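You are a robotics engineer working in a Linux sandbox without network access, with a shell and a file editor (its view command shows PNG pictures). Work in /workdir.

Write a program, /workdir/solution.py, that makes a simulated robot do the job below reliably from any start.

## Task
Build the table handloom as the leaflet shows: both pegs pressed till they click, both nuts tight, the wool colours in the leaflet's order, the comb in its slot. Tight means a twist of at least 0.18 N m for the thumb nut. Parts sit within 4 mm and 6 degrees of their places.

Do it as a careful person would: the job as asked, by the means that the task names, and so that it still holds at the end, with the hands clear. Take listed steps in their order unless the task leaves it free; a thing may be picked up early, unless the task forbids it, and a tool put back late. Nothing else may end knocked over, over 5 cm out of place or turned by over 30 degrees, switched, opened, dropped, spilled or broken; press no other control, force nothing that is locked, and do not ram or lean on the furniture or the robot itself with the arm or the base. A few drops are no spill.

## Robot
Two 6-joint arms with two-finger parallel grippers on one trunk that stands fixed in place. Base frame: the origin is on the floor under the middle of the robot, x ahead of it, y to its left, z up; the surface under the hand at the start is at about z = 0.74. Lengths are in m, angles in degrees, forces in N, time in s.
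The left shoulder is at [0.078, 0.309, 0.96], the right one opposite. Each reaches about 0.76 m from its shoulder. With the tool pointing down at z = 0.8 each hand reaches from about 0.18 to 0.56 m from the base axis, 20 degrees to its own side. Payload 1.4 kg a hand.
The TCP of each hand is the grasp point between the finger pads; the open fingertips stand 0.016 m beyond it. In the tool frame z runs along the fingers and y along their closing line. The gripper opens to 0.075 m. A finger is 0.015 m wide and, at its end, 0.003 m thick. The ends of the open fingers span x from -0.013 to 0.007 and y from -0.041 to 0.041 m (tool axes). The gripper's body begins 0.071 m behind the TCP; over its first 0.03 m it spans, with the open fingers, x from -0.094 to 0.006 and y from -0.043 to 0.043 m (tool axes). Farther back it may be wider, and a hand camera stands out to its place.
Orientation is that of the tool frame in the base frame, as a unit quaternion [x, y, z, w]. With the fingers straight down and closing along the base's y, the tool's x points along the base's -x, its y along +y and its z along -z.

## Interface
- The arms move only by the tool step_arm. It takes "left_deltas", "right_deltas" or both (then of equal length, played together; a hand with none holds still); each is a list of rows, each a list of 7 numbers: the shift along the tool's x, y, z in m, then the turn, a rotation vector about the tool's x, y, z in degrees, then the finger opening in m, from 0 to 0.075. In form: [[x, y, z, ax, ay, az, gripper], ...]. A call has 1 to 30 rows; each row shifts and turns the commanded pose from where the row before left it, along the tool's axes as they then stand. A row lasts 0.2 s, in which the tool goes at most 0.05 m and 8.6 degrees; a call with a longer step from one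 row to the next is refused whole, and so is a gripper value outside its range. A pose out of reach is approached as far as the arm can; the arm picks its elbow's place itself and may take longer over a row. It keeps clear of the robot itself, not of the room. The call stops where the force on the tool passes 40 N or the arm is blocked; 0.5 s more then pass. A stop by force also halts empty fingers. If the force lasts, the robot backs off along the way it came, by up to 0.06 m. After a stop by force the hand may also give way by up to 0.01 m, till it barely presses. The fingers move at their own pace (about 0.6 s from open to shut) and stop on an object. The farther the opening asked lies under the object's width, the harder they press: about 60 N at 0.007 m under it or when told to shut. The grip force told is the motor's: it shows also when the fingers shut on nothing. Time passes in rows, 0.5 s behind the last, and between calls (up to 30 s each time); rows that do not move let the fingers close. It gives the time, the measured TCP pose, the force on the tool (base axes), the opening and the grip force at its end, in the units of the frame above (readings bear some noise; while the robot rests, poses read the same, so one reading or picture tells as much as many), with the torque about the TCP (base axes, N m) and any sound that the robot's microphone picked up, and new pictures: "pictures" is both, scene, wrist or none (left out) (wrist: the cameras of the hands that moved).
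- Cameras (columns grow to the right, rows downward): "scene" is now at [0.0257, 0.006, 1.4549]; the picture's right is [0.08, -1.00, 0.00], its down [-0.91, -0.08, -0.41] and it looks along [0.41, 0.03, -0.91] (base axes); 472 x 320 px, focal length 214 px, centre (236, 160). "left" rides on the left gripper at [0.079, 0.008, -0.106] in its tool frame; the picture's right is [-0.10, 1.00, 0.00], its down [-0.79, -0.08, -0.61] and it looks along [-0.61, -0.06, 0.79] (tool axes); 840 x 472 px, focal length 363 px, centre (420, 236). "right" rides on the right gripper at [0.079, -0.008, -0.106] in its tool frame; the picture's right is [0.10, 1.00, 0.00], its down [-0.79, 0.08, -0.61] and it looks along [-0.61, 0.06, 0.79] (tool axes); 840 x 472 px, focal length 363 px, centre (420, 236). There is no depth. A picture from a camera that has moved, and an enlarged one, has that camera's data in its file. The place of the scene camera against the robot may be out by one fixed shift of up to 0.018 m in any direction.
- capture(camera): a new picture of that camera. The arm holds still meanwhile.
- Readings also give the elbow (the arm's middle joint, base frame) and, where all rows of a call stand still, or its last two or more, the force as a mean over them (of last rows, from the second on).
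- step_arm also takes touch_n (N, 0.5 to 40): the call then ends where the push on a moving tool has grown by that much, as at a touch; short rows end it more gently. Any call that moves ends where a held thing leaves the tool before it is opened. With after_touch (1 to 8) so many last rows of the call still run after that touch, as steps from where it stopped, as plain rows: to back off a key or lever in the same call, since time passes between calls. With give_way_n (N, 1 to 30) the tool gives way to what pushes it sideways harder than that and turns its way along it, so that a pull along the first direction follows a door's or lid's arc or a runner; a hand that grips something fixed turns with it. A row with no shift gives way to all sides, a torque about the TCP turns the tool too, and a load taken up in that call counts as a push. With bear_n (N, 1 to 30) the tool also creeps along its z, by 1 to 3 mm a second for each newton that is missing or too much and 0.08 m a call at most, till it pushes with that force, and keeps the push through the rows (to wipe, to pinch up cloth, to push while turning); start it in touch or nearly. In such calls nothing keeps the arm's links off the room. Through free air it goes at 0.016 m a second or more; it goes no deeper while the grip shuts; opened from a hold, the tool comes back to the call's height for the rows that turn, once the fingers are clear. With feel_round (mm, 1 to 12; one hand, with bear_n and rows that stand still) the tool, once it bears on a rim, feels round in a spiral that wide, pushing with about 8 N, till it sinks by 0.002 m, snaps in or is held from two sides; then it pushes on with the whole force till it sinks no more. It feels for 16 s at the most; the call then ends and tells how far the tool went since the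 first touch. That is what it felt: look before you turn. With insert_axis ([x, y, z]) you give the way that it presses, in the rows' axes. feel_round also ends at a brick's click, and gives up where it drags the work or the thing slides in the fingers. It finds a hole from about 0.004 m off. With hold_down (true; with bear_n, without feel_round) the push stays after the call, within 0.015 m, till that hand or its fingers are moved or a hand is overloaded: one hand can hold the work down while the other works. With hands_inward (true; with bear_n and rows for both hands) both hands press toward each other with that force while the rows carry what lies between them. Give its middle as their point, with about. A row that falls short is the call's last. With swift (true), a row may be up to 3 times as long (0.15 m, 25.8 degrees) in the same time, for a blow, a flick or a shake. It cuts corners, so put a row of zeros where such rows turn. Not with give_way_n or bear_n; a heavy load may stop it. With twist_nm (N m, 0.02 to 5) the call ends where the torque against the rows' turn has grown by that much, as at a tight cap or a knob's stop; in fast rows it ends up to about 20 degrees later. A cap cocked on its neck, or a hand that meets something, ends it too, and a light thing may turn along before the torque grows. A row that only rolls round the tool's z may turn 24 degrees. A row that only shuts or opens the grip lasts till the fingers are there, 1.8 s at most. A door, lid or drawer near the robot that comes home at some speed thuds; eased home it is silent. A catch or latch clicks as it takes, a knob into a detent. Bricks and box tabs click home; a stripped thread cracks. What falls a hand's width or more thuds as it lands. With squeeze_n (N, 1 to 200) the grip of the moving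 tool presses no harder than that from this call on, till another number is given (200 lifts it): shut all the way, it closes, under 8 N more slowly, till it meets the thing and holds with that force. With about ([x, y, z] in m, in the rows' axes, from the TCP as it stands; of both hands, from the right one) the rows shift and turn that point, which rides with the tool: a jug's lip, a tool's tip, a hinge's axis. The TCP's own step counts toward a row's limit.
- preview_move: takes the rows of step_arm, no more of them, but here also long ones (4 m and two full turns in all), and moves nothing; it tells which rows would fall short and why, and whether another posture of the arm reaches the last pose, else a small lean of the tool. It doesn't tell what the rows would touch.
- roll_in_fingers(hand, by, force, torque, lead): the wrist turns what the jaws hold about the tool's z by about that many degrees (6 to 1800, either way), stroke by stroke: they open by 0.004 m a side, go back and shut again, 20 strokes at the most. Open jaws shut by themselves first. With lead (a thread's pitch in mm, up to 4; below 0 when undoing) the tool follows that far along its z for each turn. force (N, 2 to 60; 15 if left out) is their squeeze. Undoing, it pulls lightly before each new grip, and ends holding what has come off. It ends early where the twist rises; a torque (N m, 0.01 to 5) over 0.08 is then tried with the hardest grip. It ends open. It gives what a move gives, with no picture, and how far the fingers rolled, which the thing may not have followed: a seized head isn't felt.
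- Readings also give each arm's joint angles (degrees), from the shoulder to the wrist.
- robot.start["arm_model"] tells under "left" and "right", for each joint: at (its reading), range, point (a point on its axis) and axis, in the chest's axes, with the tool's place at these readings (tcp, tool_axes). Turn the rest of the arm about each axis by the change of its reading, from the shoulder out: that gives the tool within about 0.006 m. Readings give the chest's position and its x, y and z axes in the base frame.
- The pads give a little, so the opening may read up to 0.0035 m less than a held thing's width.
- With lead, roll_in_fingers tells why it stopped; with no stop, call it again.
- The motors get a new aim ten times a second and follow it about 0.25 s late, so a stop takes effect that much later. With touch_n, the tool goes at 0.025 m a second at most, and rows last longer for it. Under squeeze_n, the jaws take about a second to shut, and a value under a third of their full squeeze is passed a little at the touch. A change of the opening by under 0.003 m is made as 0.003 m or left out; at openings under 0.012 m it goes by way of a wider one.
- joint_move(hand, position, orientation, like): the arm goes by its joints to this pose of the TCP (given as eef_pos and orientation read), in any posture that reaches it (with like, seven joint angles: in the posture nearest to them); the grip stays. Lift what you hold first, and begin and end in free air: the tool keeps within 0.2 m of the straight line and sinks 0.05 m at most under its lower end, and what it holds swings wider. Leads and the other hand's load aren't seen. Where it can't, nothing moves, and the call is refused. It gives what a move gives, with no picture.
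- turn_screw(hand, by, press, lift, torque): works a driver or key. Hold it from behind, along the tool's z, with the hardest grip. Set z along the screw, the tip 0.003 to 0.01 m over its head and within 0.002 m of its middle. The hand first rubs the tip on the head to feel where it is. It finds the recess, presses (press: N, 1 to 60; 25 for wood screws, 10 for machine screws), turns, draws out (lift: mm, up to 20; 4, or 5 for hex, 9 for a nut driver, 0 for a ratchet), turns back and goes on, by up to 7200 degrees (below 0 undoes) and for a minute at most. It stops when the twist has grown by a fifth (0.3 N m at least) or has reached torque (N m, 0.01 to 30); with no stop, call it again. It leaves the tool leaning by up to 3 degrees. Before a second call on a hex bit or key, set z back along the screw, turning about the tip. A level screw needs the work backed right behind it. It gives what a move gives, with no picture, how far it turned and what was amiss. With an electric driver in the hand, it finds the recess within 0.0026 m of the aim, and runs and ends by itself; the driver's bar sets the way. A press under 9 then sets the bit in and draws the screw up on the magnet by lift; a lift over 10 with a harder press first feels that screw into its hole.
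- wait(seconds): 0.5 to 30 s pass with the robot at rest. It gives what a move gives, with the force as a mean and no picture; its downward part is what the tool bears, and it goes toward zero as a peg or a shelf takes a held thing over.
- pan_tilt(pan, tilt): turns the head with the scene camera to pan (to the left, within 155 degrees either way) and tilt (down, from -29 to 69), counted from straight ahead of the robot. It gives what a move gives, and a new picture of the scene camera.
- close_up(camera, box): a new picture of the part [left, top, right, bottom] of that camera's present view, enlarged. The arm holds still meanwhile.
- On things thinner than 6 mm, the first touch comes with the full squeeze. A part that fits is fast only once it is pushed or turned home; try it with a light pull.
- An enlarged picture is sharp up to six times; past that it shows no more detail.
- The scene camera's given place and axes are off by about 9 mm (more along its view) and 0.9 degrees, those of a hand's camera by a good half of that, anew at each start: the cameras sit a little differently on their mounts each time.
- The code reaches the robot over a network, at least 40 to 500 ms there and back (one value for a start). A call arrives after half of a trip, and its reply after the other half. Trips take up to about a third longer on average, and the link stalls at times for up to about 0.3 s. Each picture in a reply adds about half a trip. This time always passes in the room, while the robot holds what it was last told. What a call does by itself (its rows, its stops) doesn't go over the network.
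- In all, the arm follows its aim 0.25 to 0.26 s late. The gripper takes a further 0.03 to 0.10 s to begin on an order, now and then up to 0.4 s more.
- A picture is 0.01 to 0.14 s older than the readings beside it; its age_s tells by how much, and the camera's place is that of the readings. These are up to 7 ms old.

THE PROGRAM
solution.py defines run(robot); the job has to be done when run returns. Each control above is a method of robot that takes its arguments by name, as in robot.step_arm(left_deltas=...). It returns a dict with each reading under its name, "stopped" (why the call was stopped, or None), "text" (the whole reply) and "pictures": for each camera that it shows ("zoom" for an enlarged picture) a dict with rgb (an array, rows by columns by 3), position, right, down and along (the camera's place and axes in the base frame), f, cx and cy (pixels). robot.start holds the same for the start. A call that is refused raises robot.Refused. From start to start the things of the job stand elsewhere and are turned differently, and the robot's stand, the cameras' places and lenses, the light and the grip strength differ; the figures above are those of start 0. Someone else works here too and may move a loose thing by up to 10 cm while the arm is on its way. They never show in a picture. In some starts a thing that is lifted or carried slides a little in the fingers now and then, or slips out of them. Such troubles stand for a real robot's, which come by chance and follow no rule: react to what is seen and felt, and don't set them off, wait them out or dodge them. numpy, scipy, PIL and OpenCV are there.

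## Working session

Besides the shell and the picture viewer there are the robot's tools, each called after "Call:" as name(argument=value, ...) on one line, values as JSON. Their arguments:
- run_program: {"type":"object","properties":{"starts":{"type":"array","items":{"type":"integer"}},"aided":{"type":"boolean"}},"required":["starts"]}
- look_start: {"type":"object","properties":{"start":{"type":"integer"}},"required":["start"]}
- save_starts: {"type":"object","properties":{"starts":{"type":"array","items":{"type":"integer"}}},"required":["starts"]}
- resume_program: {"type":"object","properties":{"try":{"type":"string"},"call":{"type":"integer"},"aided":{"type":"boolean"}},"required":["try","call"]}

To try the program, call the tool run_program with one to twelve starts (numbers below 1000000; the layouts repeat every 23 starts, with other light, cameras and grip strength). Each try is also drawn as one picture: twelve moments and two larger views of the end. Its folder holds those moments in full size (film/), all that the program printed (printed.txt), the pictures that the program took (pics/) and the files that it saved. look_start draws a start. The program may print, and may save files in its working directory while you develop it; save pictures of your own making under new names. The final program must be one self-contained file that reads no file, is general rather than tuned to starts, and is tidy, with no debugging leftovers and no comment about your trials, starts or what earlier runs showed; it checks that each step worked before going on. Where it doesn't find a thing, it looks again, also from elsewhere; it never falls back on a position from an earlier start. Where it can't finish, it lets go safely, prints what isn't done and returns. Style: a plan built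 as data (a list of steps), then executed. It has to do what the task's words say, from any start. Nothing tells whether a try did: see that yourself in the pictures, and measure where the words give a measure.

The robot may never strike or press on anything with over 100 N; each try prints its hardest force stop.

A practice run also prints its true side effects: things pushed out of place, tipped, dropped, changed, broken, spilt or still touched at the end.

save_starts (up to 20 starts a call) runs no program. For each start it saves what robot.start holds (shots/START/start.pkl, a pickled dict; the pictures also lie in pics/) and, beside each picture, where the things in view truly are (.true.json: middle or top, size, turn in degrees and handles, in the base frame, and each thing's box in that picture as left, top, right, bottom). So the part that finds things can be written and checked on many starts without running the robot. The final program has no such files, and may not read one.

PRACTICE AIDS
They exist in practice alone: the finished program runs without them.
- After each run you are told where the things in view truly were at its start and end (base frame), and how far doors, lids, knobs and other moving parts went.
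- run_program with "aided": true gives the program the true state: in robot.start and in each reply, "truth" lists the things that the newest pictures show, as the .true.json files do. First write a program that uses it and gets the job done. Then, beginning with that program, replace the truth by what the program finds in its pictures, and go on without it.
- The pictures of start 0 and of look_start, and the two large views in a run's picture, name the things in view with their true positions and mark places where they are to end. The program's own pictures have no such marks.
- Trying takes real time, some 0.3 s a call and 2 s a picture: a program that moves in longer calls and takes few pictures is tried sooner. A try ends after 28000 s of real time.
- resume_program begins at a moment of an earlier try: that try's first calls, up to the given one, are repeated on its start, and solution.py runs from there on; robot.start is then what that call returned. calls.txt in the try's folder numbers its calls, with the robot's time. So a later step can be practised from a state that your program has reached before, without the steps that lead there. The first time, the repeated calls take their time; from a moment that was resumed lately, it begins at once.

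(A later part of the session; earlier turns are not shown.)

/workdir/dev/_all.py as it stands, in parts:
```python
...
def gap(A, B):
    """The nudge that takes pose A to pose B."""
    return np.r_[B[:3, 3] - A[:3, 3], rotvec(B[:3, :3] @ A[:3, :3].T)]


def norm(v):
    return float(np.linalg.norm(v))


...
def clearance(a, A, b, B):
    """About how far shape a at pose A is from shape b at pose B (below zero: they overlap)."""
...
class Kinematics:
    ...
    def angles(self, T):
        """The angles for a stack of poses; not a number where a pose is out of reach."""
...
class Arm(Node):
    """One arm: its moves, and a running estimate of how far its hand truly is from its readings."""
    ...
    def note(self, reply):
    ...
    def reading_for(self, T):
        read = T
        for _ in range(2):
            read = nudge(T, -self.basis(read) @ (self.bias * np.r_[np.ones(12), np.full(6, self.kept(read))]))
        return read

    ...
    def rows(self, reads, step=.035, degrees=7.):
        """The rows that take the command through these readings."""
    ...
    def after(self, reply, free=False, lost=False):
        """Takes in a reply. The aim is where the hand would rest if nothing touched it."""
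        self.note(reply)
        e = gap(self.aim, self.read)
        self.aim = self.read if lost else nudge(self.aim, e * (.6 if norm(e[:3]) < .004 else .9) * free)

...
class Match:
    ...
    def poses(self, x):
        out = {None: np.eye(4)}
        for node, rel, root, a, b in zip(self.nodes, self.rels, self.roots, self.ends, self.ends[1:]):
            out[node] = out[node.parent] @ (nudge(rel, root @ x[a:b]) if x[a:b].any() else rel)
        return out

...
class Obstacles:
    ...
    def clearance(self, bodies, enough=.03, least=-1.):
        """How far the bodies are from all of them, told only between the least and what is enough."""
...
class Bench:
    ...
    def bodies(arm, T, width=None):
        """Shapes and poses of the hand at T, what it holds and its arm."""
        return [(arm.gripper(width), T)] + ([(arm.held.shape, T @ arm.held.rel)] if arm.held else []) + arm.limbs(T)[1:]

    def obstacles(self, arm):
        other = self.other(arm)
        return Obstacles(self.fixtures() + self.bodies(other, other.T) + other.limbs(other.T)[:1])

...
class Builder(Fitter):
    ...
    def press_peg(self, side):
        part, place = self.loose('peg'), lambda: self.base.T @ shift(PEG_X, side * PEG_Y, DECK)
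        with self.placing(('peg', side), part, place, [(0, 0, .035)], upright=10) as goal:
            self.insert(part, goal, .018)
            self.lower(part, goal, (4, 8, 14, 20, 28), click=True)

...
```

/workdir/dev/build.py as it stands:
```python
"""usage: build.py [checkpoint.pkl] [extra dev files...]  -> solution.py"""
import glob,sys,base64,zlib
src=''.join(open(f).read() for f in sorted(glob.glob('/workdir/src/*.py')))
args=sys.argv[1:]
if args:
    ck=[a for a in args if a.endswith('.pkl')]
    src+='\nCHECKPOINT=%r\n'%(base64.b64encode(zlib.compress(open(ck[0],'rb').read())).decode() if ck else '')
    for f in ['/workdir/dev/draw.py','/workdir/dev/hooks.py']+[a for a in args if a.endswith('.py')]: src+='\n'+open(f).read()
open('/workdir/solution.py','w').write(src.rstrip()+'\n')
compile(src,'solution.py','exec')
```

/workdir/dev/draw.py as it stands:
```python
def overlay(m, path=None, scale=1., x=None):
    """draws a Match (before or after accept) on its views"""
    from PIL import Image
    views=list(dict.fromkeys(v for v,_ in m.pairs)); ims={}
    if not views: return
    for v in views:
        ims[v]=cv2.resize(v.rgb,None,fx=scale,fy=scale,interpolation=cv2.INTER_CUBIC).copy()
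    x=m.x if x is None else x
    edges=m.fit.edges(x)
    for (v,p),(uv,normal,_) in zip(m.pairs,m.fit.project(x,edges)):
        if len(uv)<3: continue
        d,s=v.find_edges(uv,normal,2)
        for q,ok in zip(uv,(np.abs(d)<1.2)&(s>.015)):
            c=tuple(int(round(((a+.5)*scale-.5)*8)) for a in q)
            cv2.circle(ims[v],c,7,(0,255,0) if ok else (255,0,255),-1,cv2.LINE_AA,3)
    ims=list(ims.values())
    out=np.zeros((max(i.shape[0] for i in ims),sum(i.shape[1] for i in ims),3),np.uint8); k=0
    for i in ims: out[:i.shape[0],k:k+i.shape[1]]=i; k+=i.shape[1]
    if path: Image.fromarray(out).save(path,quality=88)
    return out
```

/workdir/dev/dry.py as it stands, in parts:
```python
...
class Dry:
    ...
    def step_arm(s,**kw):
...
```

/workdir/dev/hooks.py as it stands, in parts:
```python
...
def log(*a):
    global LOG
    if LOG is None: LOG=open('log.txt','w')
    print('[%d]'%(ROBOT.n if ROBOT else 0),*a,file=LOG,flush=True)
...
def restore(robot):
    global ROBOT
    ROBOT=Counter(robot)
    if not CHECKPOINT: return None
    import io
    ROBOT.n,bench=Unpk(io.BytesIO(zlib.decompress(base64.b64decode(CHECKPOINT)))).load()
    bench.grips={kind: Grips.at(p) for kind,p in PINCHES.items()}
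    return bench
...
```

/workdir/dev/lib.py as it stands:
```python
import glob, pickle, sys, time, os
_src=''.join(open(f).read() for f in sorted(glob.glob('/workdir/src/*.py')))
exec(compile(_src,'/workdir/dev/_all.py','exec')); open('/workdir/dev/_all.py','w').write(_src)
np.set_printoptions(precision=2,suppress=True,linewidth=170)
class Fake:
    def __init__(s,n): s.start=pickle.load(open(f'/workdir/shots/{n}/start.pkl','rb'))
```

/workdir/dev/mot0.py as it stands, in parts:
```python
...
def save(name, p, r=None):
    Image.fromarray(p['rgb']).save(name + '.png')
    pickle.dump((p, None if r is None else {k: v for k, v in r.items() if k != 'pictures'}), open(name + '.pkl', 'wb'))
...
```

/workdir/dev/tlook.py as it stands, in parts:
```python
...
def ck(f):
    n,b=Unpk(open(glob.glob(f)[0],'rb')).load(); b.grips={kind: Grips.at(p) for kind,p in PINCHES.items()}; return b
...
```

Call:
run_program(starts=[2,3,4,5,6,7], aided=true)

```text
start 2: the program ran to its end; ended at 1949 s after 1338 calls; force stops 0; side effects: none; picture: runs/028_start2/film.png
truly, at the start (base frame, m): loom base middle [0.584, -0.017, 0.767], turned -89.0 degrees; warp beam middle [0.476, -0.26, 0.757], turned 5.0 degrees; red heddle rod middle [0.48, -0.306, 0.754], turned 5.0 degrees; warp beam middle [0.483, -0.353, 0.757], turned 5.0 degrees; loom upright middle [0.534, 0.392, 0.754], turned -83.0 degrees; loom upright middle [0.538, 0.303, 0.754], turned -83.0 degrees; bobbin rail middle [0.506, 0.206, 0.766], turned 2.0 degrees; red wool bobbin middle [0.593, -0.398, 0.764], turned -85.0 degrees; blue wool bobbin middle [0.433, -0.411, 0.764], turned -85.0 degrees; cream wool bobbin middle [0.518, -0.465, 0.764], turned -85.0 degrees; green wool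 bobbin middle [0.598, -0.458, 0.764], turned -85.0 degrees; yellow wool bobbin middle [0.438, -0.471, 0.764], turned -85.0 degrees; black wool bobbin middle [0.513, -0.404, 0.764], turned -85.0 degrees; small beating comb middle [0.373, 0.29, 0.755], turned -178.0 degrees; warping peg middle [0.353, -0.418, 0.77], turned -85.0 degrees; thumb nut middle [0.353, 0.393, 0.755], turned -88.0 degrees
truly, at the end (base frame, m): loom base middle [0.379, -0.003, 0.767], turned -88.0 degrees; warp beam middle [0.386, -0.002, 0.801], turned 92.0 degrees; red heddle rod middle [0.386, -0.004, 0.845], turned 92.0 degrees; warp beam middle [0.386, -0.004, 0.889], turned 92.0 degrees; loom upright middle [0.403, -0.112, 0.843], turned -88.0 degrees; loom upright middle [0.397, 0.107, 0.843], turned -88.0 degrees; bobbin rail middle [0.413, -0.002, 0.932], turned -88.0 degrees; red wool bobbin middle [0.412, 0.065, 0.944], turned 8.0 degrees; blue wool bobbin middle [0.412, 0.038, 0.944], turned 53.0 degrees; cream wool bobbin middle [0.413, 0.011, 0.944], turned 81.0 degrees; green wool bobbin middle [0.414, -0.015, 0.944], turned 24.0 degrees; yellow wool bobbin middle [0.415, -0.043, 0.944], turned -9.0 degrees; black wool bobbin middle [0.415, -0.07, 0.944], turned -9.0 degrees; small beating comb middle [0.317, -0.004, 0.789], turned -88.0 degrees; warping peg middle [0.316, 0.08, 0.8], turned -8.0 degrees; thumb nut middle [0.417, -0.111, 0.935], turned -158.0 degrees
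calls 1338 real 1442 troubles []

start 3: the program ran to its end; ended at 823 s after 504 calls; force stops 0; side effects: none; picture: runs/028_start3/film.png
truly, at the start (base frame, m): loom base middle [0.61, 0.033, 0.767], turned -93.0 degrees; warp beam middle [0.507, -0.206, 0.757], turned 2.0 degrees; red heddle rod middle [0.509, -0.252, 0.754], turned 2.0 degrees; warp beam middle [0.511, -0.299, 0.757], turned 2.0 degrees; loom upright middle [0.576, 0.426, 0.754], turned -88.0 degrees; loom upright middle [0.574, 0.338, 0.754], turned -88.0 degrees; bobbin rail middle [0.535, 0.243, 0.766], turned -2.0 degrees; red wool bobbin middle [0.618, -0.348, 0.764], turned -88.0 degrees; blue wool bobbin middle [0.458, -0.355, 0.764], turned -88.0 degrees; cream wool bobbin middle [0.54, -0.412, 0.764], turned -88.0 degrees; green wool bobbin middle [0.62, -0.408, 0.764], turned -88.0 degrees; yellow wool bobbin middle [0.46, -0.415, 0.764], turned -88.0 degrees; black wool bobbin middle [0.538, -0.351, 0.764], turned -88.0 degrees; small beating comb middle [0.407, 0.337, 0.755], turned 178.0 degrees; warping peg middle [0.378, -0.358, 0.77], turned -88.0 degrees; thumb nut middle [0.396, 0.44, 0.755], turned -92.0 degrees
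truly, at the end (base frame, m): loom base middle [0.411, -0.047, 0.767], turned -88.0 degrees; warp beam middle [0.418, -0.046, 0.801], turned 92.0 degrees; red heddle rod middle [0.417, -0.046, 0.845], turned 92.0 degrees; warp beam middle [0.511, -0.298, 0.757], turned 0.0 degrees; loom upright middle [0.434, -0.155, 0.843], turned -88.0 degrees; loom upright middle [0.427, 0.063, 0.843], turned -88.0 degrees; bobbin rail middle [0.535, 0.243, 0.766], turned -2.0 degrees; red wool bobbin middle [0.621, -0.352, 0.764], turned -86.0 degrees; blue wool bobbin middle [0.46, -0.361, 0.764], turned -86.0 degrees; cream wool bobbin middle [0.544, -0.417, 0.764], turned -86.0 degrees; green wool bobbin middle [0.624, -0.412, 0.764], turned -86.0 degrees; yellow wool bobbin middle [0.464, -0.422, 0.764], turned -86.0 degrees; black wool bobbin middle [0.54, -0.357, 0.764], turned -86.0 degrees; small beating comb middle [0.407, 0.337, 0.755], turned 178.0 degrees; warping peg middle [0.348, 0.036, 0.801], turned -25.0 degrees; thumb nut middle [0.396, 0.44, 0.755], turned -92.0 degrees
      ^^^^^^^^^^^^^^^^
  File "solution.py", line 874, in middle
    return apply(self.T, self.shape.middle)
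  File "solution.py", line 71, in apply
    return np.asarray(P, float) @ T[:3, :3].T + T[:3, 3]
                                  ~^^^^^^^^
TypeError: 'NoneType' object is not subscriptable

calls 504 real 603 troubles ['463 the base is not where it was']

start 4: the program ran to its end; ended at 577 s after 380 calls; force stops 0; side effects: child tee was pushed out of place; picture: runs/028_start4/film.png
truly, at the start (base frame, m): loom base middle [0.582, 0.041, 0.767], turned -84.0 degrees; warp beam middle [0.483, -0.166, 0.757], turned 2.0 degrees; red heddle rod middle [0.484, -0.212, 0.754], turned 2.0 degrees; warp beam middle [0.486, -0.259, 0.757], turned 2.0 degrees; loom upright middle [0.549, 0.469, 0.754], turned -99.0 degrees; loom upright middle [0.529, 0.383, 0.754], turned -99.0 degrees; bobbin rail middle [0.473, 0.297, 0.766], turned -13.0 degrees; red wool bobbin middle [0.593, -0.308, 0.764], turned -88.0 degrees; blue wool bobbin middle [0.434, -0.315, 0.764], turned -88.0 degrees; cream wool bobbin middle [0.516, -0.372, 0.764], turned -88.0 degrees; green wool bobbin middle [0.596, -0.369, 0.764], turned -88.0 degrees; yellow wool bobbin middle [0.436, -0.375, 0.764], turned -88.0 degrees; black wool bobbin middle [0.513, -0.311, 0.764], turned -88.0 degrees; small beating comb middle [0.366, 0.415, 0.755], turned 167.0 degrees; warping peg middle [0.354, -0.318, 0.77], turned -88.0 degrees; thumb nut middle [0.374, 0.518, 0.755], turned -103.0 degrees
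truly, at the end (base frame, m): loom base middle [0.419, -0.389, 0.783], turned -107.0 degrees; warp beam middle [0.501, -0.45, 0.757], turned 43.0 degrees; red heddle rod middle [0.5, -0.486, 0.754], turned 38.0 degrees; warp beam middle [0.516, -0.514, 0.757], turned 30.0 degrees; loom upright middle [0.402, -0.491, 0.869], turned -107.0 degrees; loom upright middle [0.464, -0.281, 0.851], turned -107.0 degrees; bobbin rail middle [0.473, 0.297, 0.766], turned -13.0 degrees; red wool bobbin middle [0.634, -0.507, 0.764], turned -58.0 degrees; cream wool bobbin middle [0.596, -0.6, 0.764], turned -59.0 degrees; green wool bobbin middle [0.666, -0.559, 0.764], turned -58.0 degrees; yellow wool bobbin middle [0.527, -0.64, 0.764], turned -59.0 degrees; black wool bobbin middle [0.564, -0.548, 0.764], turned -59.0 degrees; small beating comb middle [0.366, 0.415, 0.755], turned 167.0 degrees; warping peg middle [0.383, -0.288, 0.804], turned -44.0 degrees; thumb nut middle [0.374, 0.518, 0.755], turned -103.0 degrees; warping peg middle [0.464, -0.687, 0.77], turned -59.0 degrees
      ^^^^^^^^^^^^^^^^
  File "solution.py", line 874, in middle
    return apply(self.T, self.shape.middle)
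  File "solution.py", line 71, in apply
    return np.asarray(P, float) @ T[:3, :3].T + T[:3, 3]
                                  ~^^^^^^^^
TypeError: 'NoneType' object is not subscriptable

calls 380 real 535 troubles ['296 the green bobbin is not where it was', '318 the fingers do not go round the peg', '340 the fingers do not go round the peg', '355 the base is not where it was']

start 5: the program ran to its end; ended at 2387 s after 1405 calls; force stops 0; side effects: none; picture: runs/028_start5/film.png
truly, at the start (base frame, m): loom base middle [0.599, -0.013, 0.767], turned -93.0 degrees; warp beam middle [0.539, -0.218, 0.757], turned -1.0 degrees; red heddle rod middle [0.538, -0.264, 0.754], turned -1.0 degrees; warp beam middle [0.538, -0.311, 0.757], turned -1.0 degrees; loom upright middle [0.594, 0.419, 0.754], turned -92.0 degrees; loom upright middle [0.585, 0.331, 0.754], turned -92.0 degrees; bobbin rail middle [0.54, 0.239, 0.766], turned -6.0 degrees; red wool bobbin middle [0.642, -0.366, 0.764], turned -91.0 degrees; blue wool bobbin middle [0.482, -0.364, 0.764], turned -91.0 degrees; cream wool bobbin middle [0.561, -0.426, 0.764], turned -91.0 degrees; green wool bobbin middle [0.641, -0.427, 0.764], turned -91.0 degrees; yellow wool bobbin middle [0.481, -0.424, 0.764], turned -91.0 degrees; black wool bobbin middle [0.562, -0.365, 0.764], turned -91.0 degrees; small beating comb middle [0.419, 0.342, 0.755], turned 174.0 degrees; warping peg middle [0.402, -0.363, 0.77], turned -91.0 degrees; thumb nut middle [0.414, 0.446, 0.755], turned -96.0 degrees
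truly, at the end (base frame, m): loom base middle [0.4, -0.009, 0.767], turned -88.0 degrees; warp beam middle [0.408, -0.009, 0.801], turned 92.0 degrees; red heddle rod middle [0.407, -0.009, 0.845], turned 92.0 degrees; warp beam middle [0.407, -0.008, 0.889], turned 92.0 degrees; loom upright middle [0.425, -0.118, 0.843], turned -88.0 degrees; loom upright middle [0.417, 0.102, 0.843], turned -89.0 degrees; bobbin rail middle [0.434, -0.008, 0.932], turned -88.0 degrees; red wool bobbin middle [0.432, 0.06, 0.944], turned 8.0 degrees; blue wool bobbin middle [0.432, 0.033, 0.944], turned 70.0 degrees; cream wool bobbin middle [0.434, 0.005, 0.944], turned 1.0 degrees; green wool bobbin middle [0.435, -0.021, 0.944], turned 27.0 degrees; yellow wool bobbin middle [0.436, -0.048, 0.944], turned 70.0 degrees; black wool bobbin middle [0.437, -0.075, 0.944], turned 69.0 degrees; small beating comb middle [0.337, -0.012, 0.789], turned -88.0 degrees; warping peg middle [0.337, 0.074, 0.8], turned -14.0 degrees; thumb nut middle [0.431, 0.102, 0.935], turned 148.0 degrees
calls 1405 real 1728 troubles ['1320 the comb does not go home', '1361 the comb does not go home']

start 6: the program ran to its end; ended at 1206 s after 799 calls; force stops 0; side effects: none; picture: runs/028_start6/film.png
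truly, at the start (base frame, m): loom base middle [0.592, 0.119, 0.767], turned -83.0 degrees; warp beam middle [0.471, -0.103, 0.757], turned 2.0 degrees; red heddle rod middle [0.473, -0.15, 0.754], turned 2.0 degrees; warp beam middle [0.474, -0.196, 0.757], turned 2.0 degrees; loom upright middle [0.535, 0.531, 0.754], turned -94.0 degrees; loom upright middle [0.522, 0.444, 0.754], turned -94.0 degrees; bobbin rail middle [0.472, 0.354, 0.766], turned -8.0 degrees; red wool bobbin middle [0.581, -0.247, 0.764], turned -88.0 degrees; blue wool bobbin middle [0.421, -0.252, 0.764], turned -88.0 degrees; cream wool bobbin middle [0.503, -0.31, 0.764], turned -88.0 degrees; green wool bobbin middle [0.583, -0.307, 0.764], turned -88.0 degrees; yellow wool bobbin middle [0.423, -0.312, 0.764], turned -88.0 degrees; black wool bobbin middle [0.501, -0.249, 0.764], turned -88.0 degrees; small beating comb middle [0.357, 0.462, 0.755], turned 172.0 degrees; warping peg middle [0.341, -0.254, 0.77], turned -88.0 degrees; thumb nut middle [0.357, 0.566, 0.755], turned -98.0 degrees
truly, at the end (base frame, m): loom base middle [0.378, 0.082, 0.767], turned -91.0 degrees; warp beam middle [0.385, 0.083, 0.801], turned 89.0 degrees; red heddle rod middle [0.384, 0.08, 0.845], turned 89.0 degrees; warp beam middle [0.383, 0.08, 0.889], turned 89.0 degrees; loom upright middle [0.395, -0.029, 0.843], turned -91.0 degrees; loom upright middle [0.4, 0.191, 0.843], turned -91.0 degrees; bobbin rail middle [0.408, 0.082, 0.932], turned -91.0 degrees; red wool bobbin middle [0.581, -0.247, 0.764], turned -88.0 degrees; blue wool bobbin middle [0.421, -0.252, 0.764], turned -88.0 degrees; cream wool bobbin middle [0.503, -0.31, 0.764], turned -88.0 degrees; green wool bobbin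 middle [0.583, -0.307, 0.764], turned -88.0 degrees; yellow wool bobbin middle [0.423, -0.312, 0.764], turned -88.0 degrees; black wool bobbin middle [0.501, -0.249, 0.764], turned -88.0 degrees; small beating comb middle [0.357, 0.462, 0.755], turned 172.0 degrees; warping peg middle [0.32, 0.168, 0.801], turned -88.0 degrees; thumb nut middle [0.357, 0.566, 0.755], turned -98.0 degrees
Stopped at 11 ('set_nut', -1) the left arm was stopped: stopped in row 6 (left hand): the held thing left the tool; the commanded pose is now the measured one
calls 799 real 882 troubles ['378 the beam is not where it was', '395 the heddle is not where it was', '631 the nut is not where it was', '674 the nut is not where it was', '700 the nut is not where it was', '779 the nut cannot be brought over its place']

start 7: the program ran to its end; ended at 1956 s after 1454 calls; force stops 0; side effects: none; picture: runs/028_start7/film.png
truly, at the start (base frame, m): loom base middle [0.546, -0.11, 0.767], turned -89.0 degrees; warp beam middle [0.467, -0.317, 0.757], turned 3.0 degrees; red heddle rod middle [0.47, -0.363, 0.754], turned 3.0 degrees; warp beam middle [0.472, -0.41, 0.757], turned 3.0 degrees; loom upright middle [0.571, 0.308, 0.754], turned -103.0 degrees; loom upright middle [0.545, 0.224, 0.754], turned -103.0 degrees; bobbin rail middle [0.482, 0.142, 0.766], turned -17.0 degrees; red wool bobbin middle [0.579, -0.459, 0.764], turned -87.0 degrees; blue wool bobbin middle [0.419, -0.466, 0.764], turned -87.0 degrees; cream wool bobbin middle [0.502, -0.523, 0.764], turned -87.0 degrees; green wool bobbin middle [0.582, -0.519, 0.764], turned -87.0 degrees; yellow wool bobbin middle [0.422, -0.527, 0.764], turned -87.0 degrees; black wool bobbin middle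 [0.499, -0.462, 0.764], turned -87.0 degrees; small beating comb middle [0.385, 0.267, 0.755], turned 163.0 degrees; warping peg middle [0.34, -0.47, 0.77], turned -87.0 degrees; thumb nut middle [0.401, 0.37, 0.755], turned -107.0 degrees
truly, at the end (base frame, m): loom base middle [0.365, -0.048, 0.767], turned -91.0 degrees; warp beam middle [0.372, -0.049, 0.801], turned 89.0 degrees; red heddle rod middle [0.373, -0.048, 0.845], turned 89.0 degrees; warp beam middle [0.373, -0.049, 0.889], turned 89.0 degrees; loom upright middle [0.384, -0.158, 0.843], turned -91.0 degrees; loom upright middle [0.389, 0.061, 0.843], turned -92.0 degrees; bobbin rail middle [0.4, -0.048, 0.932], turned -91.0 degrees; red wool bobbin middle [0.401, 0.018, 0.944], turned 7.0 degrees; blue wool bobbin middle [0.401, -0.008, 0.944], turned 92.0 degrees; cream wool bobbin middle [0.4, -0.035, 0.944], turned 51.0 degrees; green wool bobbin middle [0.399, -0.063, 0.944], turned 19.0 degrees; yellow wool bobbin middle [0.399, -0.089, 0.944], turned 47.0 degrees; black wool bobbin middle [0.398, -0.116, 0.944], turned -23.0 degrees; small beating comb middle [0.302, -0.047, 0.789], turned -92.0 degrees; warping peg middle [0.307, 0.039, 0.8], turned 1.0 degrees; thumb nut middle [0.402, 0.061, 0.935], turned 131.0 degrees
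calls 1454 real 1469 troubles ['28 the rail is not where it was', '271 the peg cannot be brought over its place', '1413 the comb does not go home']
```

```bash
cd /workdir; W=200 ./lg 028_start4 225 380 | cut -c1-200 | head -90
```

```text
[226]    pinch right peg tilt 0 width 20.8 of 22.0
[228] look 228 ['right'] OK | r:cream=34/0.59 r:peg=90/0.80
[237] look 237 ['left', 'right', 'scene'] OK | l:base=106/0.91 l:peg=16/1.00 r:base=123/0.91 r:peg=89/0.87 s:base=15/1.00
[237]    offset peg [ 4.7 -0.6 43.8  0.3 -0.6 -0.2]
[241] look 241 ['left', 'right', 'scene'] OK | l:base=97/0.91 r:base=92/0.97 r:peg=89/0.90
[241]    offset peg [ 1.4 -1.2 27.9 -0.  -0.2 -0.1]
[244] look 244 ['left', 'right', 'scene'] OK | l:base=97/0.88 l:peg=15/1.00 r:base=92/0.96 r:peg=89/0.89
[244]    offset peg [ 1.2 -1.1 27.8 -0.  -0.2 -0. ]
[252] look 252 ['left', 'right', 'scene'] OK | l:base=74/0.84 r:base=86/0.97 r:peg=89/0.89
[252]    offset peg [-0.9  0.7 19.8 -0.1 -0.1 -0. ]
[261] look 261 ['left', 'right', 'scene'] OK | l:base=78/0.85 r:base=87/0.97 r:peg=89/0.90
[261]    offset peg [ 0.5  0.9 23.6  0.3 -0.2 -0.1]
[265] look 265 ['left', 'right', 'scene'] OK | l:base=76/0.89 r:base=86/0.97 r:peg=89/0.89
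[265]    offset peg [-0.1 -0.2 21.1  0.2 -0.1 -0.1]
[269] look 269 ['left', 'right', 'scene'] OK | l:base=69/0.87 r:base=83/0.94 r:peg=89/0.89
[269]    offset peg [ 0.2  0.6 16.1  0.4 -0.2 -0.1]
[273] look 273 ['left', 'right', 'scene'] OK | l:base=67/0.87 r:base=79/0.96 r:peg=89/0.89
[273]    offset peg [ 0.1  0.2 14.3  0.   0.   0. ]
[278] look 278 ['left', 'right', 'scene'] OK | l:base=60/0.90 r:base=78/0.95 r:peg=89/0.89
[278]    offset peg [ 0.1  0.2 11.6 -0.   0.   0. ]
[282] look 282 ['left', 'right', 'scene'] OK | l:base=49/0.90 r:base=77/0.95 r:peg=89/0.88
[282]    offset peg [ 0.   0.2  5.5 -0.   0.   0.2]
[283]   call 283 step_arm {} | heard: snap
[289] look 289 ['left', 'right', 'scene'] OK | l:base=55/0.95 l:peg=85/0.89 r:base=85/0.98 r:peg=131/0.93
[289]    confirm ('peg', 1) True [ 0.   0.2  0.3 -0.  -0.1  0. ]
[289] === checkpoint s06 real 339s cpu 62s
[289] ##### STEP 6 ('press_peg', -1)
[296] look 296 ['right', 'scene'] OK | r:base=41/0.41 r:heddle=81/0.26 r:red=157/0.10 r:blue=187/0.17 r:green=187/0.22 r:yellow=155/0.17 r:cream=188/0.51 r:beam=55/0.22 r:beam=23/0.48 r:peg=128/0.55 s
[296] !!! TROUBLE Missing('the green bobbin is not where it was') reach:1517 <- take:1537 <- pick:1548 <- fetch:1683 <- placing:1820
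[306] recovered; unknown: []
[312] look 312 ['right', 'scene'] OK | r:base=16/0.00 r:peg=122/0.63 s:base=21/0.00 s:upright=288/0.00 s:peg=87/0.72
[315] look 315 ['right'] OK | r:base=19/0.00 r:beam=49/0.63 r:peg=131/0.76
[318] !!! TROUBLE Trouble('the fingers do not go round the peg') reach:1523 <- take:1537 <- pick:1548 <- fetch:1683 <- placing:1820
[328] recovered; unknown: []
[334] look 334 ['right', 'scene'] OK | r:base=150/0.45 r:peg=130/0.58 r:peg=27/0.56 s:peg=60/0.58
[337] look 337 ['right'] OK | r:base=141/0.48 r:peg=130/0.59
[340] !!! TROUBLE Trouble('the fingers do not go round the peg') reach:1523 <- take:1537 <- pick:1548 <- fetch:1683 <- placing:1820
[350] recovered; unknown: ['heddle']
[355] look 355 ['right', 'scene'] OK | r:base=151/0.33 r:beam=76/0.30 r:upright=27/0.00 r:peg=126/0.37 s:beam=60/0.02 s:peg=136/0.66
[355] !!! TROUBLE Missing('the base is not where it was') reach:1517 <- take:1537 <- pick:1548 <- fetch:1683 <- placing:1820
[366] look 366 ['left'] OK | 
[370] look 370 ['left'] OK | 
[374] look 374 ['right'] OK | r:peg=29/0.66
[378] look 378 ['right'] OK | r:peg=132/0.66
[380] !!! in recovery Trouble('the base is not to be seen') recover:2114 <- recover:2288
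[380] Traceback (most recent call last):
  File "solution.py", line 2334, in run
    try: b.carry_out(*step)
         ~~~~~~~~~~~^^^^^^^
  File "solution.py", line 2143, in carry_out
    return getattr(self, step)(*arguments)
           ~~~~~~~~~~~~~~~~~~~^^^^^^^^^^^^
  File "solution.py", line 1957, in press_peg
    part, place = self.loose('peg'), lambda: self.base.T @ shift(PEG_X, side * PEG_Y, DECK)
                  ~~~~~~~~~~^^^^^^^
  File "solution.py", line 1810, in loose
    return min(seen, key=lambda part: (not part.carrier, norm(part.middle - self.base.middle)))
  File "solution.py", line 1810, in <lambda>
    return min(seen, key=lambda part: (not part.carrier, norm(part.middle - self.base.middle)))
                                                                            ^^^^^^^^^^^^^^^^
  File "solution.py", line 874, in middle
    return apply(self.T, self.shape.middle)
  File "solution.py", line 71, in apply
    return np.asarray(P, float) @ T[:3, :3].T + T[:3, 3]
                                  ~^^^^^^^^
TypeError: 'NoneType' object is not subscriptable
```

View /workdir/runs/028_start4/film.png

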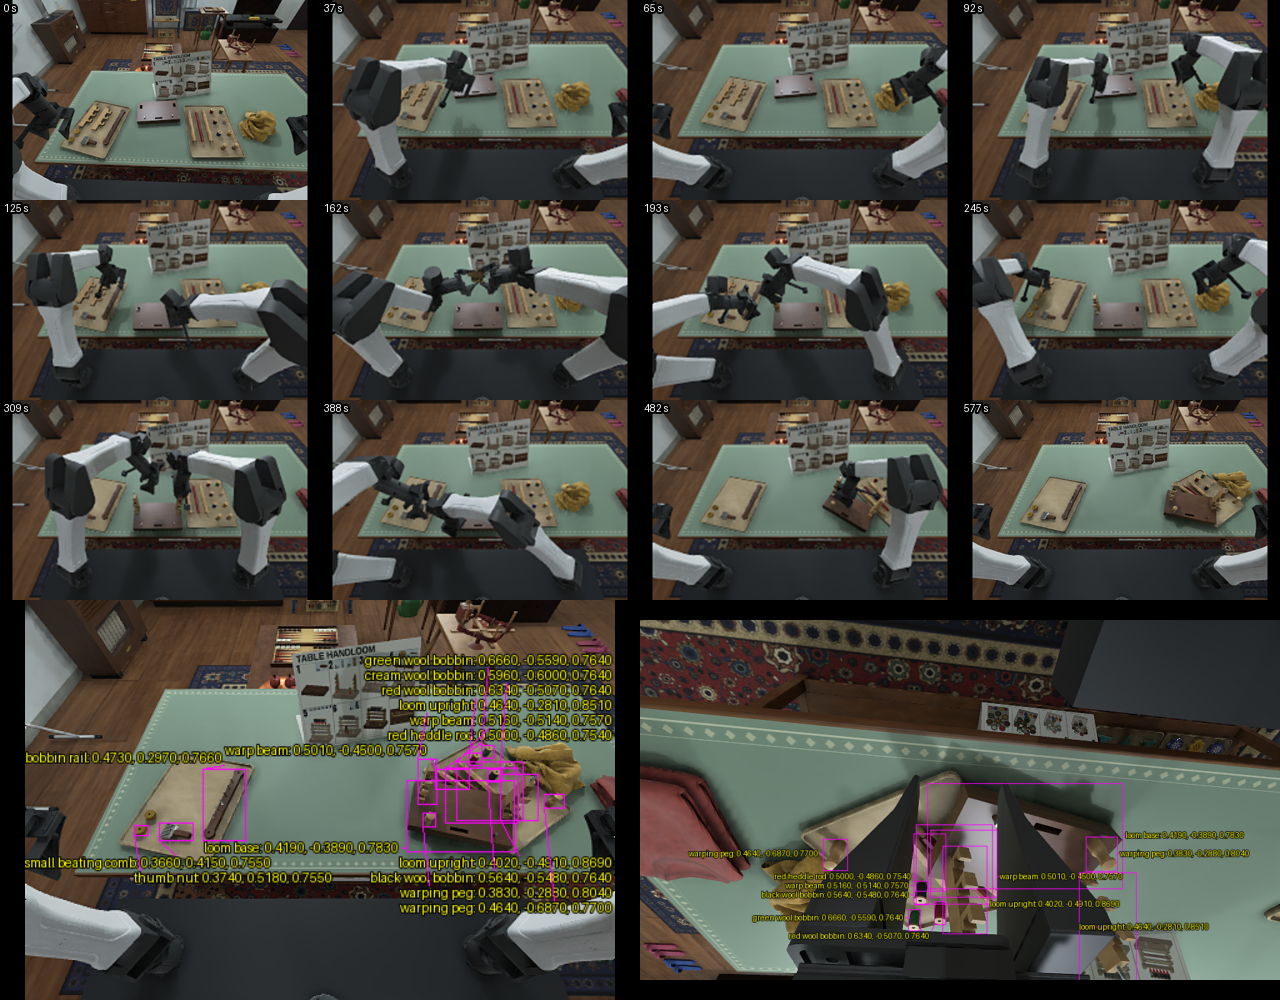

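```bash
cd /workdir && sed -n 286,297p runs/028_start4/calls.txt; ls runs/028_start4/ck_2[89]*; cat > dev/t.py <<'EOF'
__name__='x'; exec(open('/workdir/dev/tlook.py').read())
b=ck('runs/028_start4/ck_289_s06.pkl')
class Stop(Exception): pass
def follow(s,poses,*a,**k):
    print(s.side,'follow',len(poses)); ob=b.obstacles(s); prev=s.T
    names=[p.name for p in b.known if not p.carrier]+['trunk','leaflet','rag']+['other%d'%i for i in range(9)]
    for T in poses:
        out=[]
        for j,(shape,U) in enumerate(b.bodies(s,T)):
            out+=[(j,names[i],int(1000*clearance(shape,U,*e))) for i,e in enumerate(ob.entries) if clearance(shape,U,*e)<.024]
        print((T[:3,3]*1000).round(),np.degrees(s.kin.angles(T)).round(),'step %.0f'%(1000*norm(gap(prev,T)[:3])),out); prev=T
    if s.side=='right': raise Stop
    s.read=s.aim=s.reading_for(poses[-1]); return dict(stopped=None)
Arm.follow=follow
try: b.press_peg(-1)
except Stop: pass
EOF
python dev/t.py
```

```text
286 401.9 s step_arm
287 402.0 s close_up
288 402.1 s capture
289 402.3 s close_up
290 405.4 s step_arm
291 408.7 s step_arm
292 415.3 s step_arm
293 417.1 s step_arm
294 419.2 s step_arm
295 419.3 s capture
296 419.4 s close_up
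297 422.6 s step_arm
runs/028_start4/ck_282_look.pkl
runs/028_start4/ck_289_look.pkl
runs/028_start4/ck_289_s06.pkl
runs/028_start4/ck_296_look.pkl
right follow 57
[310.  97. 851.] [ 63.  49.  65.  66.   1. -86.] step 12 [(0, 'upright', 22), (0, 'peg', 11), (0, 'other0', 23), (2, 'other0', 16)]
[313.  89. 856.] [ 62.  47.  66.  66.   0. -85.] step 10 [(0, 'upright', 19), (0, 'peg', 13), (0, 'other0', 23), (2, 'other0', 20)]
[315.  82. 862.] [ 62.  46.  68.  65.  -0. -84.] step 10 [(0, 'upright', 17), (0, 'peg', 19)]
[318.  74. 867.] [ 61.  44.  70.  65.  -1. -83.] step 10 [(0, 'upright', 18)]
[320.  67. 872.] [ 61.  42.  72.  64.  -1. -82.] step 9 [(0, 'upright', 19)]
[322.  59. 877.] [ 60.  41.  73.  64.  -2. -81.] step 9 []
[324.  51. 882.] [ 60.  39.  75.  64.  -2. -81.] step 9 []
[325.  43. 886.] [ 59.  37.  77.  63.  -3. -80.] step 9 []
[326.  34. 891.] [ 59.  36.  79.  63.  -4. -79.] step 9 []
[328.  26. 895.] [ 58.  34.  80.  63.  -4. -78.] step 9 []
[329.  18. 899.] [ 58.  32.  82.  62.  -5. -77.] step 9 []
[329.   9. 903.] [ 57.  31.  84.  62.  -5. -76.] step 9 []
[330.   1. 907.] [ 56.  29.  86.  61.  -6. -75.] step 9 []
[330.  -8. 910.] [ 56.  27.  88.  61.  -6. -74.] step 9 []
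[330. -17. 914.] [ 55.  26.  89.  61.  -7. -73.] step 9 []
[330. -25. 917.] [ 55.  24.  91.  60.  -7. -72.] step 9 []
[330. -34. 920.] [ 54.  23.  93.  60.  -8. -72.] step 9 []
[329. -43. 923.] [ 54.  21.  95.  60.  -8. -71.] step 9 []
[329. -52. 925.] [ 53.  19.  96.  59.  -9. -70.] step 9 []
[328. -61. 928.] [ 53.  18.  98.  59.  -9. -69.] step 9 []
[327. -70. 930.] [ 52.  16. 100.  58. -10. -68.] step 9 []
[326. -78. 932.] [ 52.  14. 102.  58. -10. -67.] step 9 [(0, 'upright', 22)]
[324. -87. 934.] [ 51.  13. 103.  58. -11. -66.] step 9 [(0, 'upright', 22)]
[323. -96. 935.] [ 50.  11. 105.  57. -12. -65.] step 9 []
[ 321. -105.  936.] [ 50.   9. 107.  57. -12. -64.] step 9 []
[ 319. -114.  938.] [ 49.   8. 109.  57. -13. -64.] step 9 []
[ 323. -126.  936.] [ 47.   8. 109.  57. -13. -63.] step 13 []
[ 327. -138.  935.] [ 45.   7. 110.  57. -13. -62.] step 13 []
[ 329. -151.  934.] [ 43.   7. 110.  57. -13. -61.] step 13 []
[ 332. -163.  933.] [ 41.   7. 111.  57. -13. -61.] step 13 []
[ 334. -175.  932.] [ 39.   7. 111.  58. -13. -60.] step 12 []
[ 335. -187.  931.] [ 37.   6. 112.  58. -13. -59.] step 12 []
[ 335. -199.  930.] [ 35.   6. 112.  58. -13. -59.] step 12 []
[ 335. -211.  929.] [ 32.   6. 113.  58. -13. -58.] step 12 []
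[ 335. -223.  928.] [ 30.   6. 113.  59. -13. -57.] step 12 []
[ 340. -227.  922.] [ 29.   7. 113.  58. -12. -58.] step 9 []
[ 346. -232.  916.] [ 27.   8. 113.  57. -11. -59.] step 9 []
[ 351. -237.  910.] [ 25.  10. 112.  56. -10. -59.] step 9 []
[ 356. -242.  904.] [ 24.  11. 112.  55. -10. -60.] step 9 []
[ 361. -247.  898.] [ 22.  12. 112.  54.  -9. -61.] step 9 []
[ 365. -253.  892.] [ 20.  13. 112.  53.  -8. -62.] step 10 []
[ 370. -259.  886.] [ 19.  15. 111.  52.  -7. -63.] step 10 []
[ 374. -265.  879.] [ 17.  16. 111.  52.  -7. -64.] step 10 []
[ 378. -272.  873.] [ 15.  17. 111.  51.  -6. -64.] step 10 []
[ 382. -278.  867.] [ 14.  18. 111.  50.  -5. -65.] step 10 []
[ 385. -285.  860.] [ 12.  20. 110.  49.  -4. -66.] step 10 []
[ 389. -292.  854.] [ 10.  21. 110.  48.  -3. -67.] step 10 []
[ 388. -302.  850.] [  8.  21. 111.  47.  -3. -67.] step 11 []
[ 388. -312.  845.] [  6.  22. 111.  47.  -3. -67.] step 11 []
[ 387. -322.  841.] [  5.  22. 111.  46.  -2. -68.] step 11 []
[ 385. -331.  837.] [  3.  22. 112.  45.  -2. -68.] step 11 []
[ 384. -341.  833.] [  1.  23. 112.  45.  -2. -68.] step 11 []
[ 382. -350.  829.] [ -1.  23. 113.  44.  -1. -68.] step 11 [(0, 'peg', 23)]
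[ 379. -360.  825.] [ -3.  24. 113.  43.  -1. -68.] step 11 [(0, 'peg', 16)]
[ 377. -369.  821.] [ -5.  24. 114.  42.  -1. -69.] step 10 [(0, 'peg', 12)]
[ 374. -378.  817.] [ -7.  24. 114.  42.  -0. -69.] step 10 [(0, 'peg', 11)]
[ 366. -387.  816.] [ -8.  24. 115.  41.  -0. -68.] step 12 [(0, 'peg', 11)]
```

```bash
cd /workdir && python - <<'EOF'
from PIL import Image
import numpy as np
fs=['287_zoom','288_right','289_zoom','295_right','296_zoom']
import glob
print(sorted(glob.glob('/workdir/runs/028_start4/pics/2[89]*.png')))
ims=[Image.open(f).convert('RGB') for f in sorted(glob.glob('/workdir/runs/028_start4/pics/2[89]*.png'))[-5:]]
ims=[i.resize((int(i.width*300/i.height),300)) for i in ims]
W=1560; out=Image.new('RGB',(W,600)); x=y=0
for i in ims:
    if x+i.width>W: x=0;y+=300
    out.paste(i,(x,y)); x+=i.width
out.save('/workdir/v/a.jpg',quality=88)
EOF
diff <(sed -n '1,/^CHECKPOINT=/p' runs/028_start4/solution.py | head -n -2) <(cat src/*.py) | head
```

```text
['/workdir/runs/028_start4/pics/283_zoom.png', '/workdir/runs/028_start4/pics/284_right.png', '/workdir/runs/028_start4/pics/285_zoom.png', '/workdir/runs/028_start4/pics/292_zoom.png', '/workdir/runs/028_start4/pics/293_right.png', '/workdir/runs/028_start4/pics/294_zoom.png', '/workdir/runs/028_start4/pics/296_zoom.png', '/workdir/runs/028_start4/pics/297_right.png', '/workdir/runs/028_start4/pics/298_zoom.png']
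```

View /workdir/v/a.jpg

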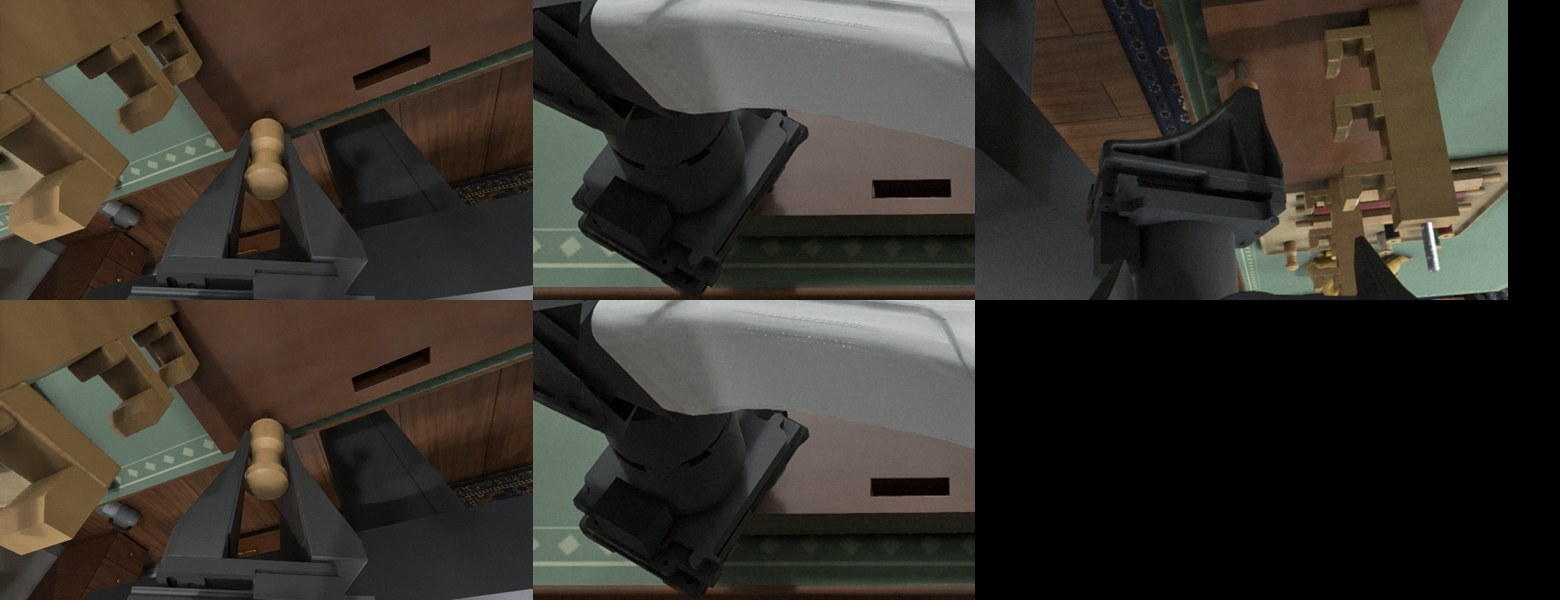

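```bash
cd /workdir && cat > dev/p8.py <<'EOF'

def run(robot):
    b=restore(robot); b.survey=None
    send=Arm.send
    def s2(self,rows,free=False,**o):
        log('send',self.side,len(rows))
        if len(rows)<=8: return send(self,rows,free,**o)
        for i in range(0,len(rows),4):
            r=self.robot.step_arm(**{self.side+'_deltas':rows[i:i+4]},pictures='both' if 16<=i<=28 else 'none'); self.note(r)
            log(i,self.T[:3,3]*1000,np.degrees(self.kin.angles(self.read)),r[self.side+'_joint angles'],'F',self.force)
        self.after(r,free); raise KeyError
    Arm.send=s2
    try: b.press_peg(-1)
    except KeyError: pass
EOF
python dev/build.py runs/028_start4/ck_289_s06.pkl dev/p8.py
```

```text
(no output)
```

Call:
resume_program(try="028_start4", call=289, aided=true)

```text
start 4: the program ran to its end; ended at 424 s after 15 calls; force stops 0; side effects: none; picture: runs/029_start4/film.png
truly, at the start (base frame, m): loom base middle [0.582, 0.041, 0.767], turned -84.0 degrees; warp beam middle [0.483, -0.166, 0.757], turned 2.0 degrees; red heddle rod middle [0.484, -0.212, 0.754], turned 2.0 degrees; warp beam middle [0.486, -0.259, 0.757], turned 2.0 degrees; loom upright middle [0.549, 0.469, 0.754], turned -99.0 degrees; loom upright middle [0.529, 0.383, 0.754], turned -99.0 degrees; bobbin rail middle [0.473, 0.297, 0.766], turned -13.0 degrees; red wool bobbin middle [0.593, -0.308, 0.764], turned -88.0 degrees; blue wool bobbin middle [0.434, -0.315, 0.764], turned -88.0 degrees; cream wool bobbin middle [0.516, -0.372, 0.764], turned -88.0 degrees; green wool bobbin middle [0.596, -0.369, 0.764], turned -88.0 degrees; yellow wool bobbin middle [0.436, -0.375, 0.764], turned -88.0 degrees; black wool bobbin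 middle [0.513, -0.311, 0.764], turned -88.0 degrees; small beating comb middle [0.366, 0.415, 0.755], turned 167.0 degrees; warping peg middle [0.354, -0.318, 0.77], turned -88.0 degrees; thumb nut middle [0.374, 0.518, 0.755], turned -103.0 degrees
truly, at the end (base frame, m): loom base middle [0.365, 0.02, 0.767], turned -89.0 degrees; warp beam middle [0.483, -0.166, 0.757], turned 2.0 degrees; red heddle rod middle [0.484, -0.212, 0.754], turned 2.0 degrees; warp beam middle [0.486, -0.259, 0.757], turned 2.0 degrees; loom upright middle [0.388, -0.09, 0.843], turned -90.0 degrees; loom upright middle [0.386, 0.13, 0.843], turned -90.0 degrees; bobbin rail middle [0.473, 0.297, 0.766], turned -13.0 degrees; red wool bobbin middle [0.593, -0.308, 0.764], turned -88.0 degrees; blue wool bobbin middle [0.434, -0.315, 0.764], turned -88.0 degrees; cream wool bobbin middle [0.516, -0.372, 0.764], turned -88.0 degrees; green wool bobbin middle [0.596, -0.369, 0.764], turned -88.0 degrees; yellow wool bobbin middle [0.436, -0.375, 0.764], turned -88.0 degrees; black wool bobbin middle [0.513, -0.311, 0.764], turned -88.0 degrees; small beating comb middle [0.366, 0.415, 0.755], turned 167.0 degrees; warping peg middle [0.304, 0.104, 0.8], turned -27.0 degrees; thumb nut middle [0.374, 0.518, 0.755], turned -103.0 degrees
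```

```bash
cd /workdir && cat runs/029_start4/log.txt | cut -c1-200; tail -16 runs/029_start4/calls.txt | head -4; ls runs/029_start4/pics | tail -30; sed -n 200,222p runs/028_start4/calls.txt | tr '\n' ';'
```

```text
[289] send right 57
[290]   call 290 step_arm {'pictures': 'none'} | right hand out of reach, approached as far as the arm can: row 1 (row 1: the arm would meet the other arm; short by 0.011 m and 2.0 degrees)
[290] 0 [315.5  97.  840.1] [ 64.3  50.   64.3  64.5   1.2 -85.6] [64.2, 50.1, 0.0, 64.2, 64.6, 88.8, -85.6] F [ 0.1 -0.8 -0.8]
[291]   call 291 step_arm {'pictures': 'none'} | 
[291] 4 [326.1  68.8 860.6] [ 62.1  43.8  71.1  62.9  -0.7 -82.1] [62.1, 43.8, 0.0, 71.1, 62.9, 90.7, -82.2] F [ 0.6  1.5 -0.1]
[292]   call 292 step_arm {'pictures': 'none'} | 
[292] 8 [332.4  36.5 877.8] [ 60.1  36.7  79.5  60.2  -2.8 -78.4] [60.1, 36.7, 0.0, 79.5, 60.2, 92.8, -78.4] F [1.1 1.1 0. ]
[293]   call 293 step_arm {'pictures': 'none'} | 
[293] 12 [338.    2.2 892.9] [ 57.9  30.4  86.6  58.7  -5.1 -74.9] [57.8, 30.5, 0.0, 86.5, 58.7, 95.1, -74.9] F [ 0.1  0.6 -1.8]
[294]   call 294 step_arm {'pictures': 'both'} | 
[294] 16 [339.  -34.7 902.9] [ 55.4  23.4  95.2  55.7  -7.1 -71.5] [55.4, 23.4, 0.0, 95.2, 55.6, 97.0, -71.5] F [0.9 0.9 0.1]
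[295]   call 295 step_arm {'pictures': 'both'} | 
[295] 20 [338.5 -69.4 912.8] [ 53.1  17.3 101.9  54.1  -9.3 -67.9] [53.1, 17.3, 0.0, 101.9, 54.1, 99.3, -67.9] F [-0.6  1.   0.5]
[296]   call 296 step_arm {'pictures': 'both'} | 
[296] 24 [ 347.3 -110.6  914.5] [ 48.   13.6 106.6  53.  -10.6 -64.6] [48.0, 13.7, 0.0, 106.5, 53.0, 100.7, -64.6] F [-0.8  0.  -0.1]
[297]   call 297 step_arm {'pictures': 'both'} | 
[297] 28 [ 359.9 -158.8  908.8] [ 40.3  13.7 107.9  54.3 -11.2 -61. ] [40.2, 13.7, 0.0, 108.0, 54.2, 101.1, -61.2] F [0.4 0.3 0.9]
[298]   call 298 step_arm {'pictures': 'none'} | 
[298] 32 [ 370.  -199.2  901.8] [ 33.   14.6 108.6  54.6 -11.  -59.1] [33.0, 14.5, 0.0, 108.7, 54.5, 101.0, -59.1] F [-1.4 -1.5  0.1]
[299]   call 299 step_arm {'pictures': 'none'} | 
[299] 36 [ 391.6 -217.5  878.4] [ 26.9  19.8 106.7  51.9  -8.3 -61.5] [26.9, 19.8, 0.0, 106.6, 52.0, 98.3, -61.5] F [ 0.5 -0.1 -0.1]
[300]   call 300 step_arm {'pictures': 'none'} | 
[300] 40 [ 410.9 -240.7  851.3] [ 20.8  25.1 105.2  48.7  -5.5 -64.1] [20.7, 25.1, 0.0, 105.2, 48.7, 95.5, -64.2] F [0.3 0.2 0.4]
[301]   call 301 step_arm {'pictures': 'none'} | 
[301] 44 [ 426.  -269.9  830.1] [ 14.2  29.  104.   46.1  -2.8 -66.6] [14.2, 29.1, 0.0, 103.9, 46.1, 92.8, -66.6] F [1.6 0.5 0.2]
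[302]   call 302 step_arm {'pictures': 'none'} | 
[302] 48 [ 423.6 -308.4  813.9] [  7.6  30.7 105.4  44.   -1.6 -66.9] [7.5, 30.9, 0.0, 105.2, 44.1, 91.6, -66.9] F [-0.6 -0.5 -0.3]
[303]   call 303 step_arm {'pictures': 'none'} | 
[303] 52 [ 417.5 -347.3  799.1] [  0.5  32.  107.1  41.3  -0.3 -67.1] [0.5, 32.1, 0.0, 107.0, 41.4, 90.3, -67.1] F [-0.5 -0.4  0.5]
[304]   call 304 step_arm {'pictures': 'none'} | 
[304] 56 [ 408.4 -356.5  794.8] [ -1.   31.6 109.   40.2  -0.3 -66.7] [-1.0, 31.7, 0.0, 108.9, 40.3, 90.4, -66.7] F [ 2.2  0.  -0.4]
289 402.3 s close_up
290 405.3 s step_arm
291 406.7 s step_arm
292 408.1 s step_arm
324_zoom.json
324_zoom.png
330_right.json
330_right.png
330_scene.json
330_scene.png
331_right.json
331_right.png
331_scene.json
331_scene.png
332_right.json
332_right.png
332_scene.json
332_scene.png
333_right.json
333_right.png
333_scene.json
333_scene.png
200 303.0 s close_up;201 305.2 s step_arm;202 305.3 s close_up;203 305.5 s close_up;204 305.6 s close_up;205 308.6 s step_arm;206 309.8 s step_arm;207 309.8 s close_up;208 310.0 s capture;209 310.1 s close_up;210 312.3 s step_arm;211 313.7 s step_arm;212 315.1 s step_arm;213 315.1 s close_up;214 315.3 s close_up;215 315.4 s close_up;216 324.4 s step_arm;217 326.8 s step_arm;218 327.6 s step_arm;219 327.7 s capture;220 327.8 s close_up;221 329.5 s step_arm;222 329.6 s capture;
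```

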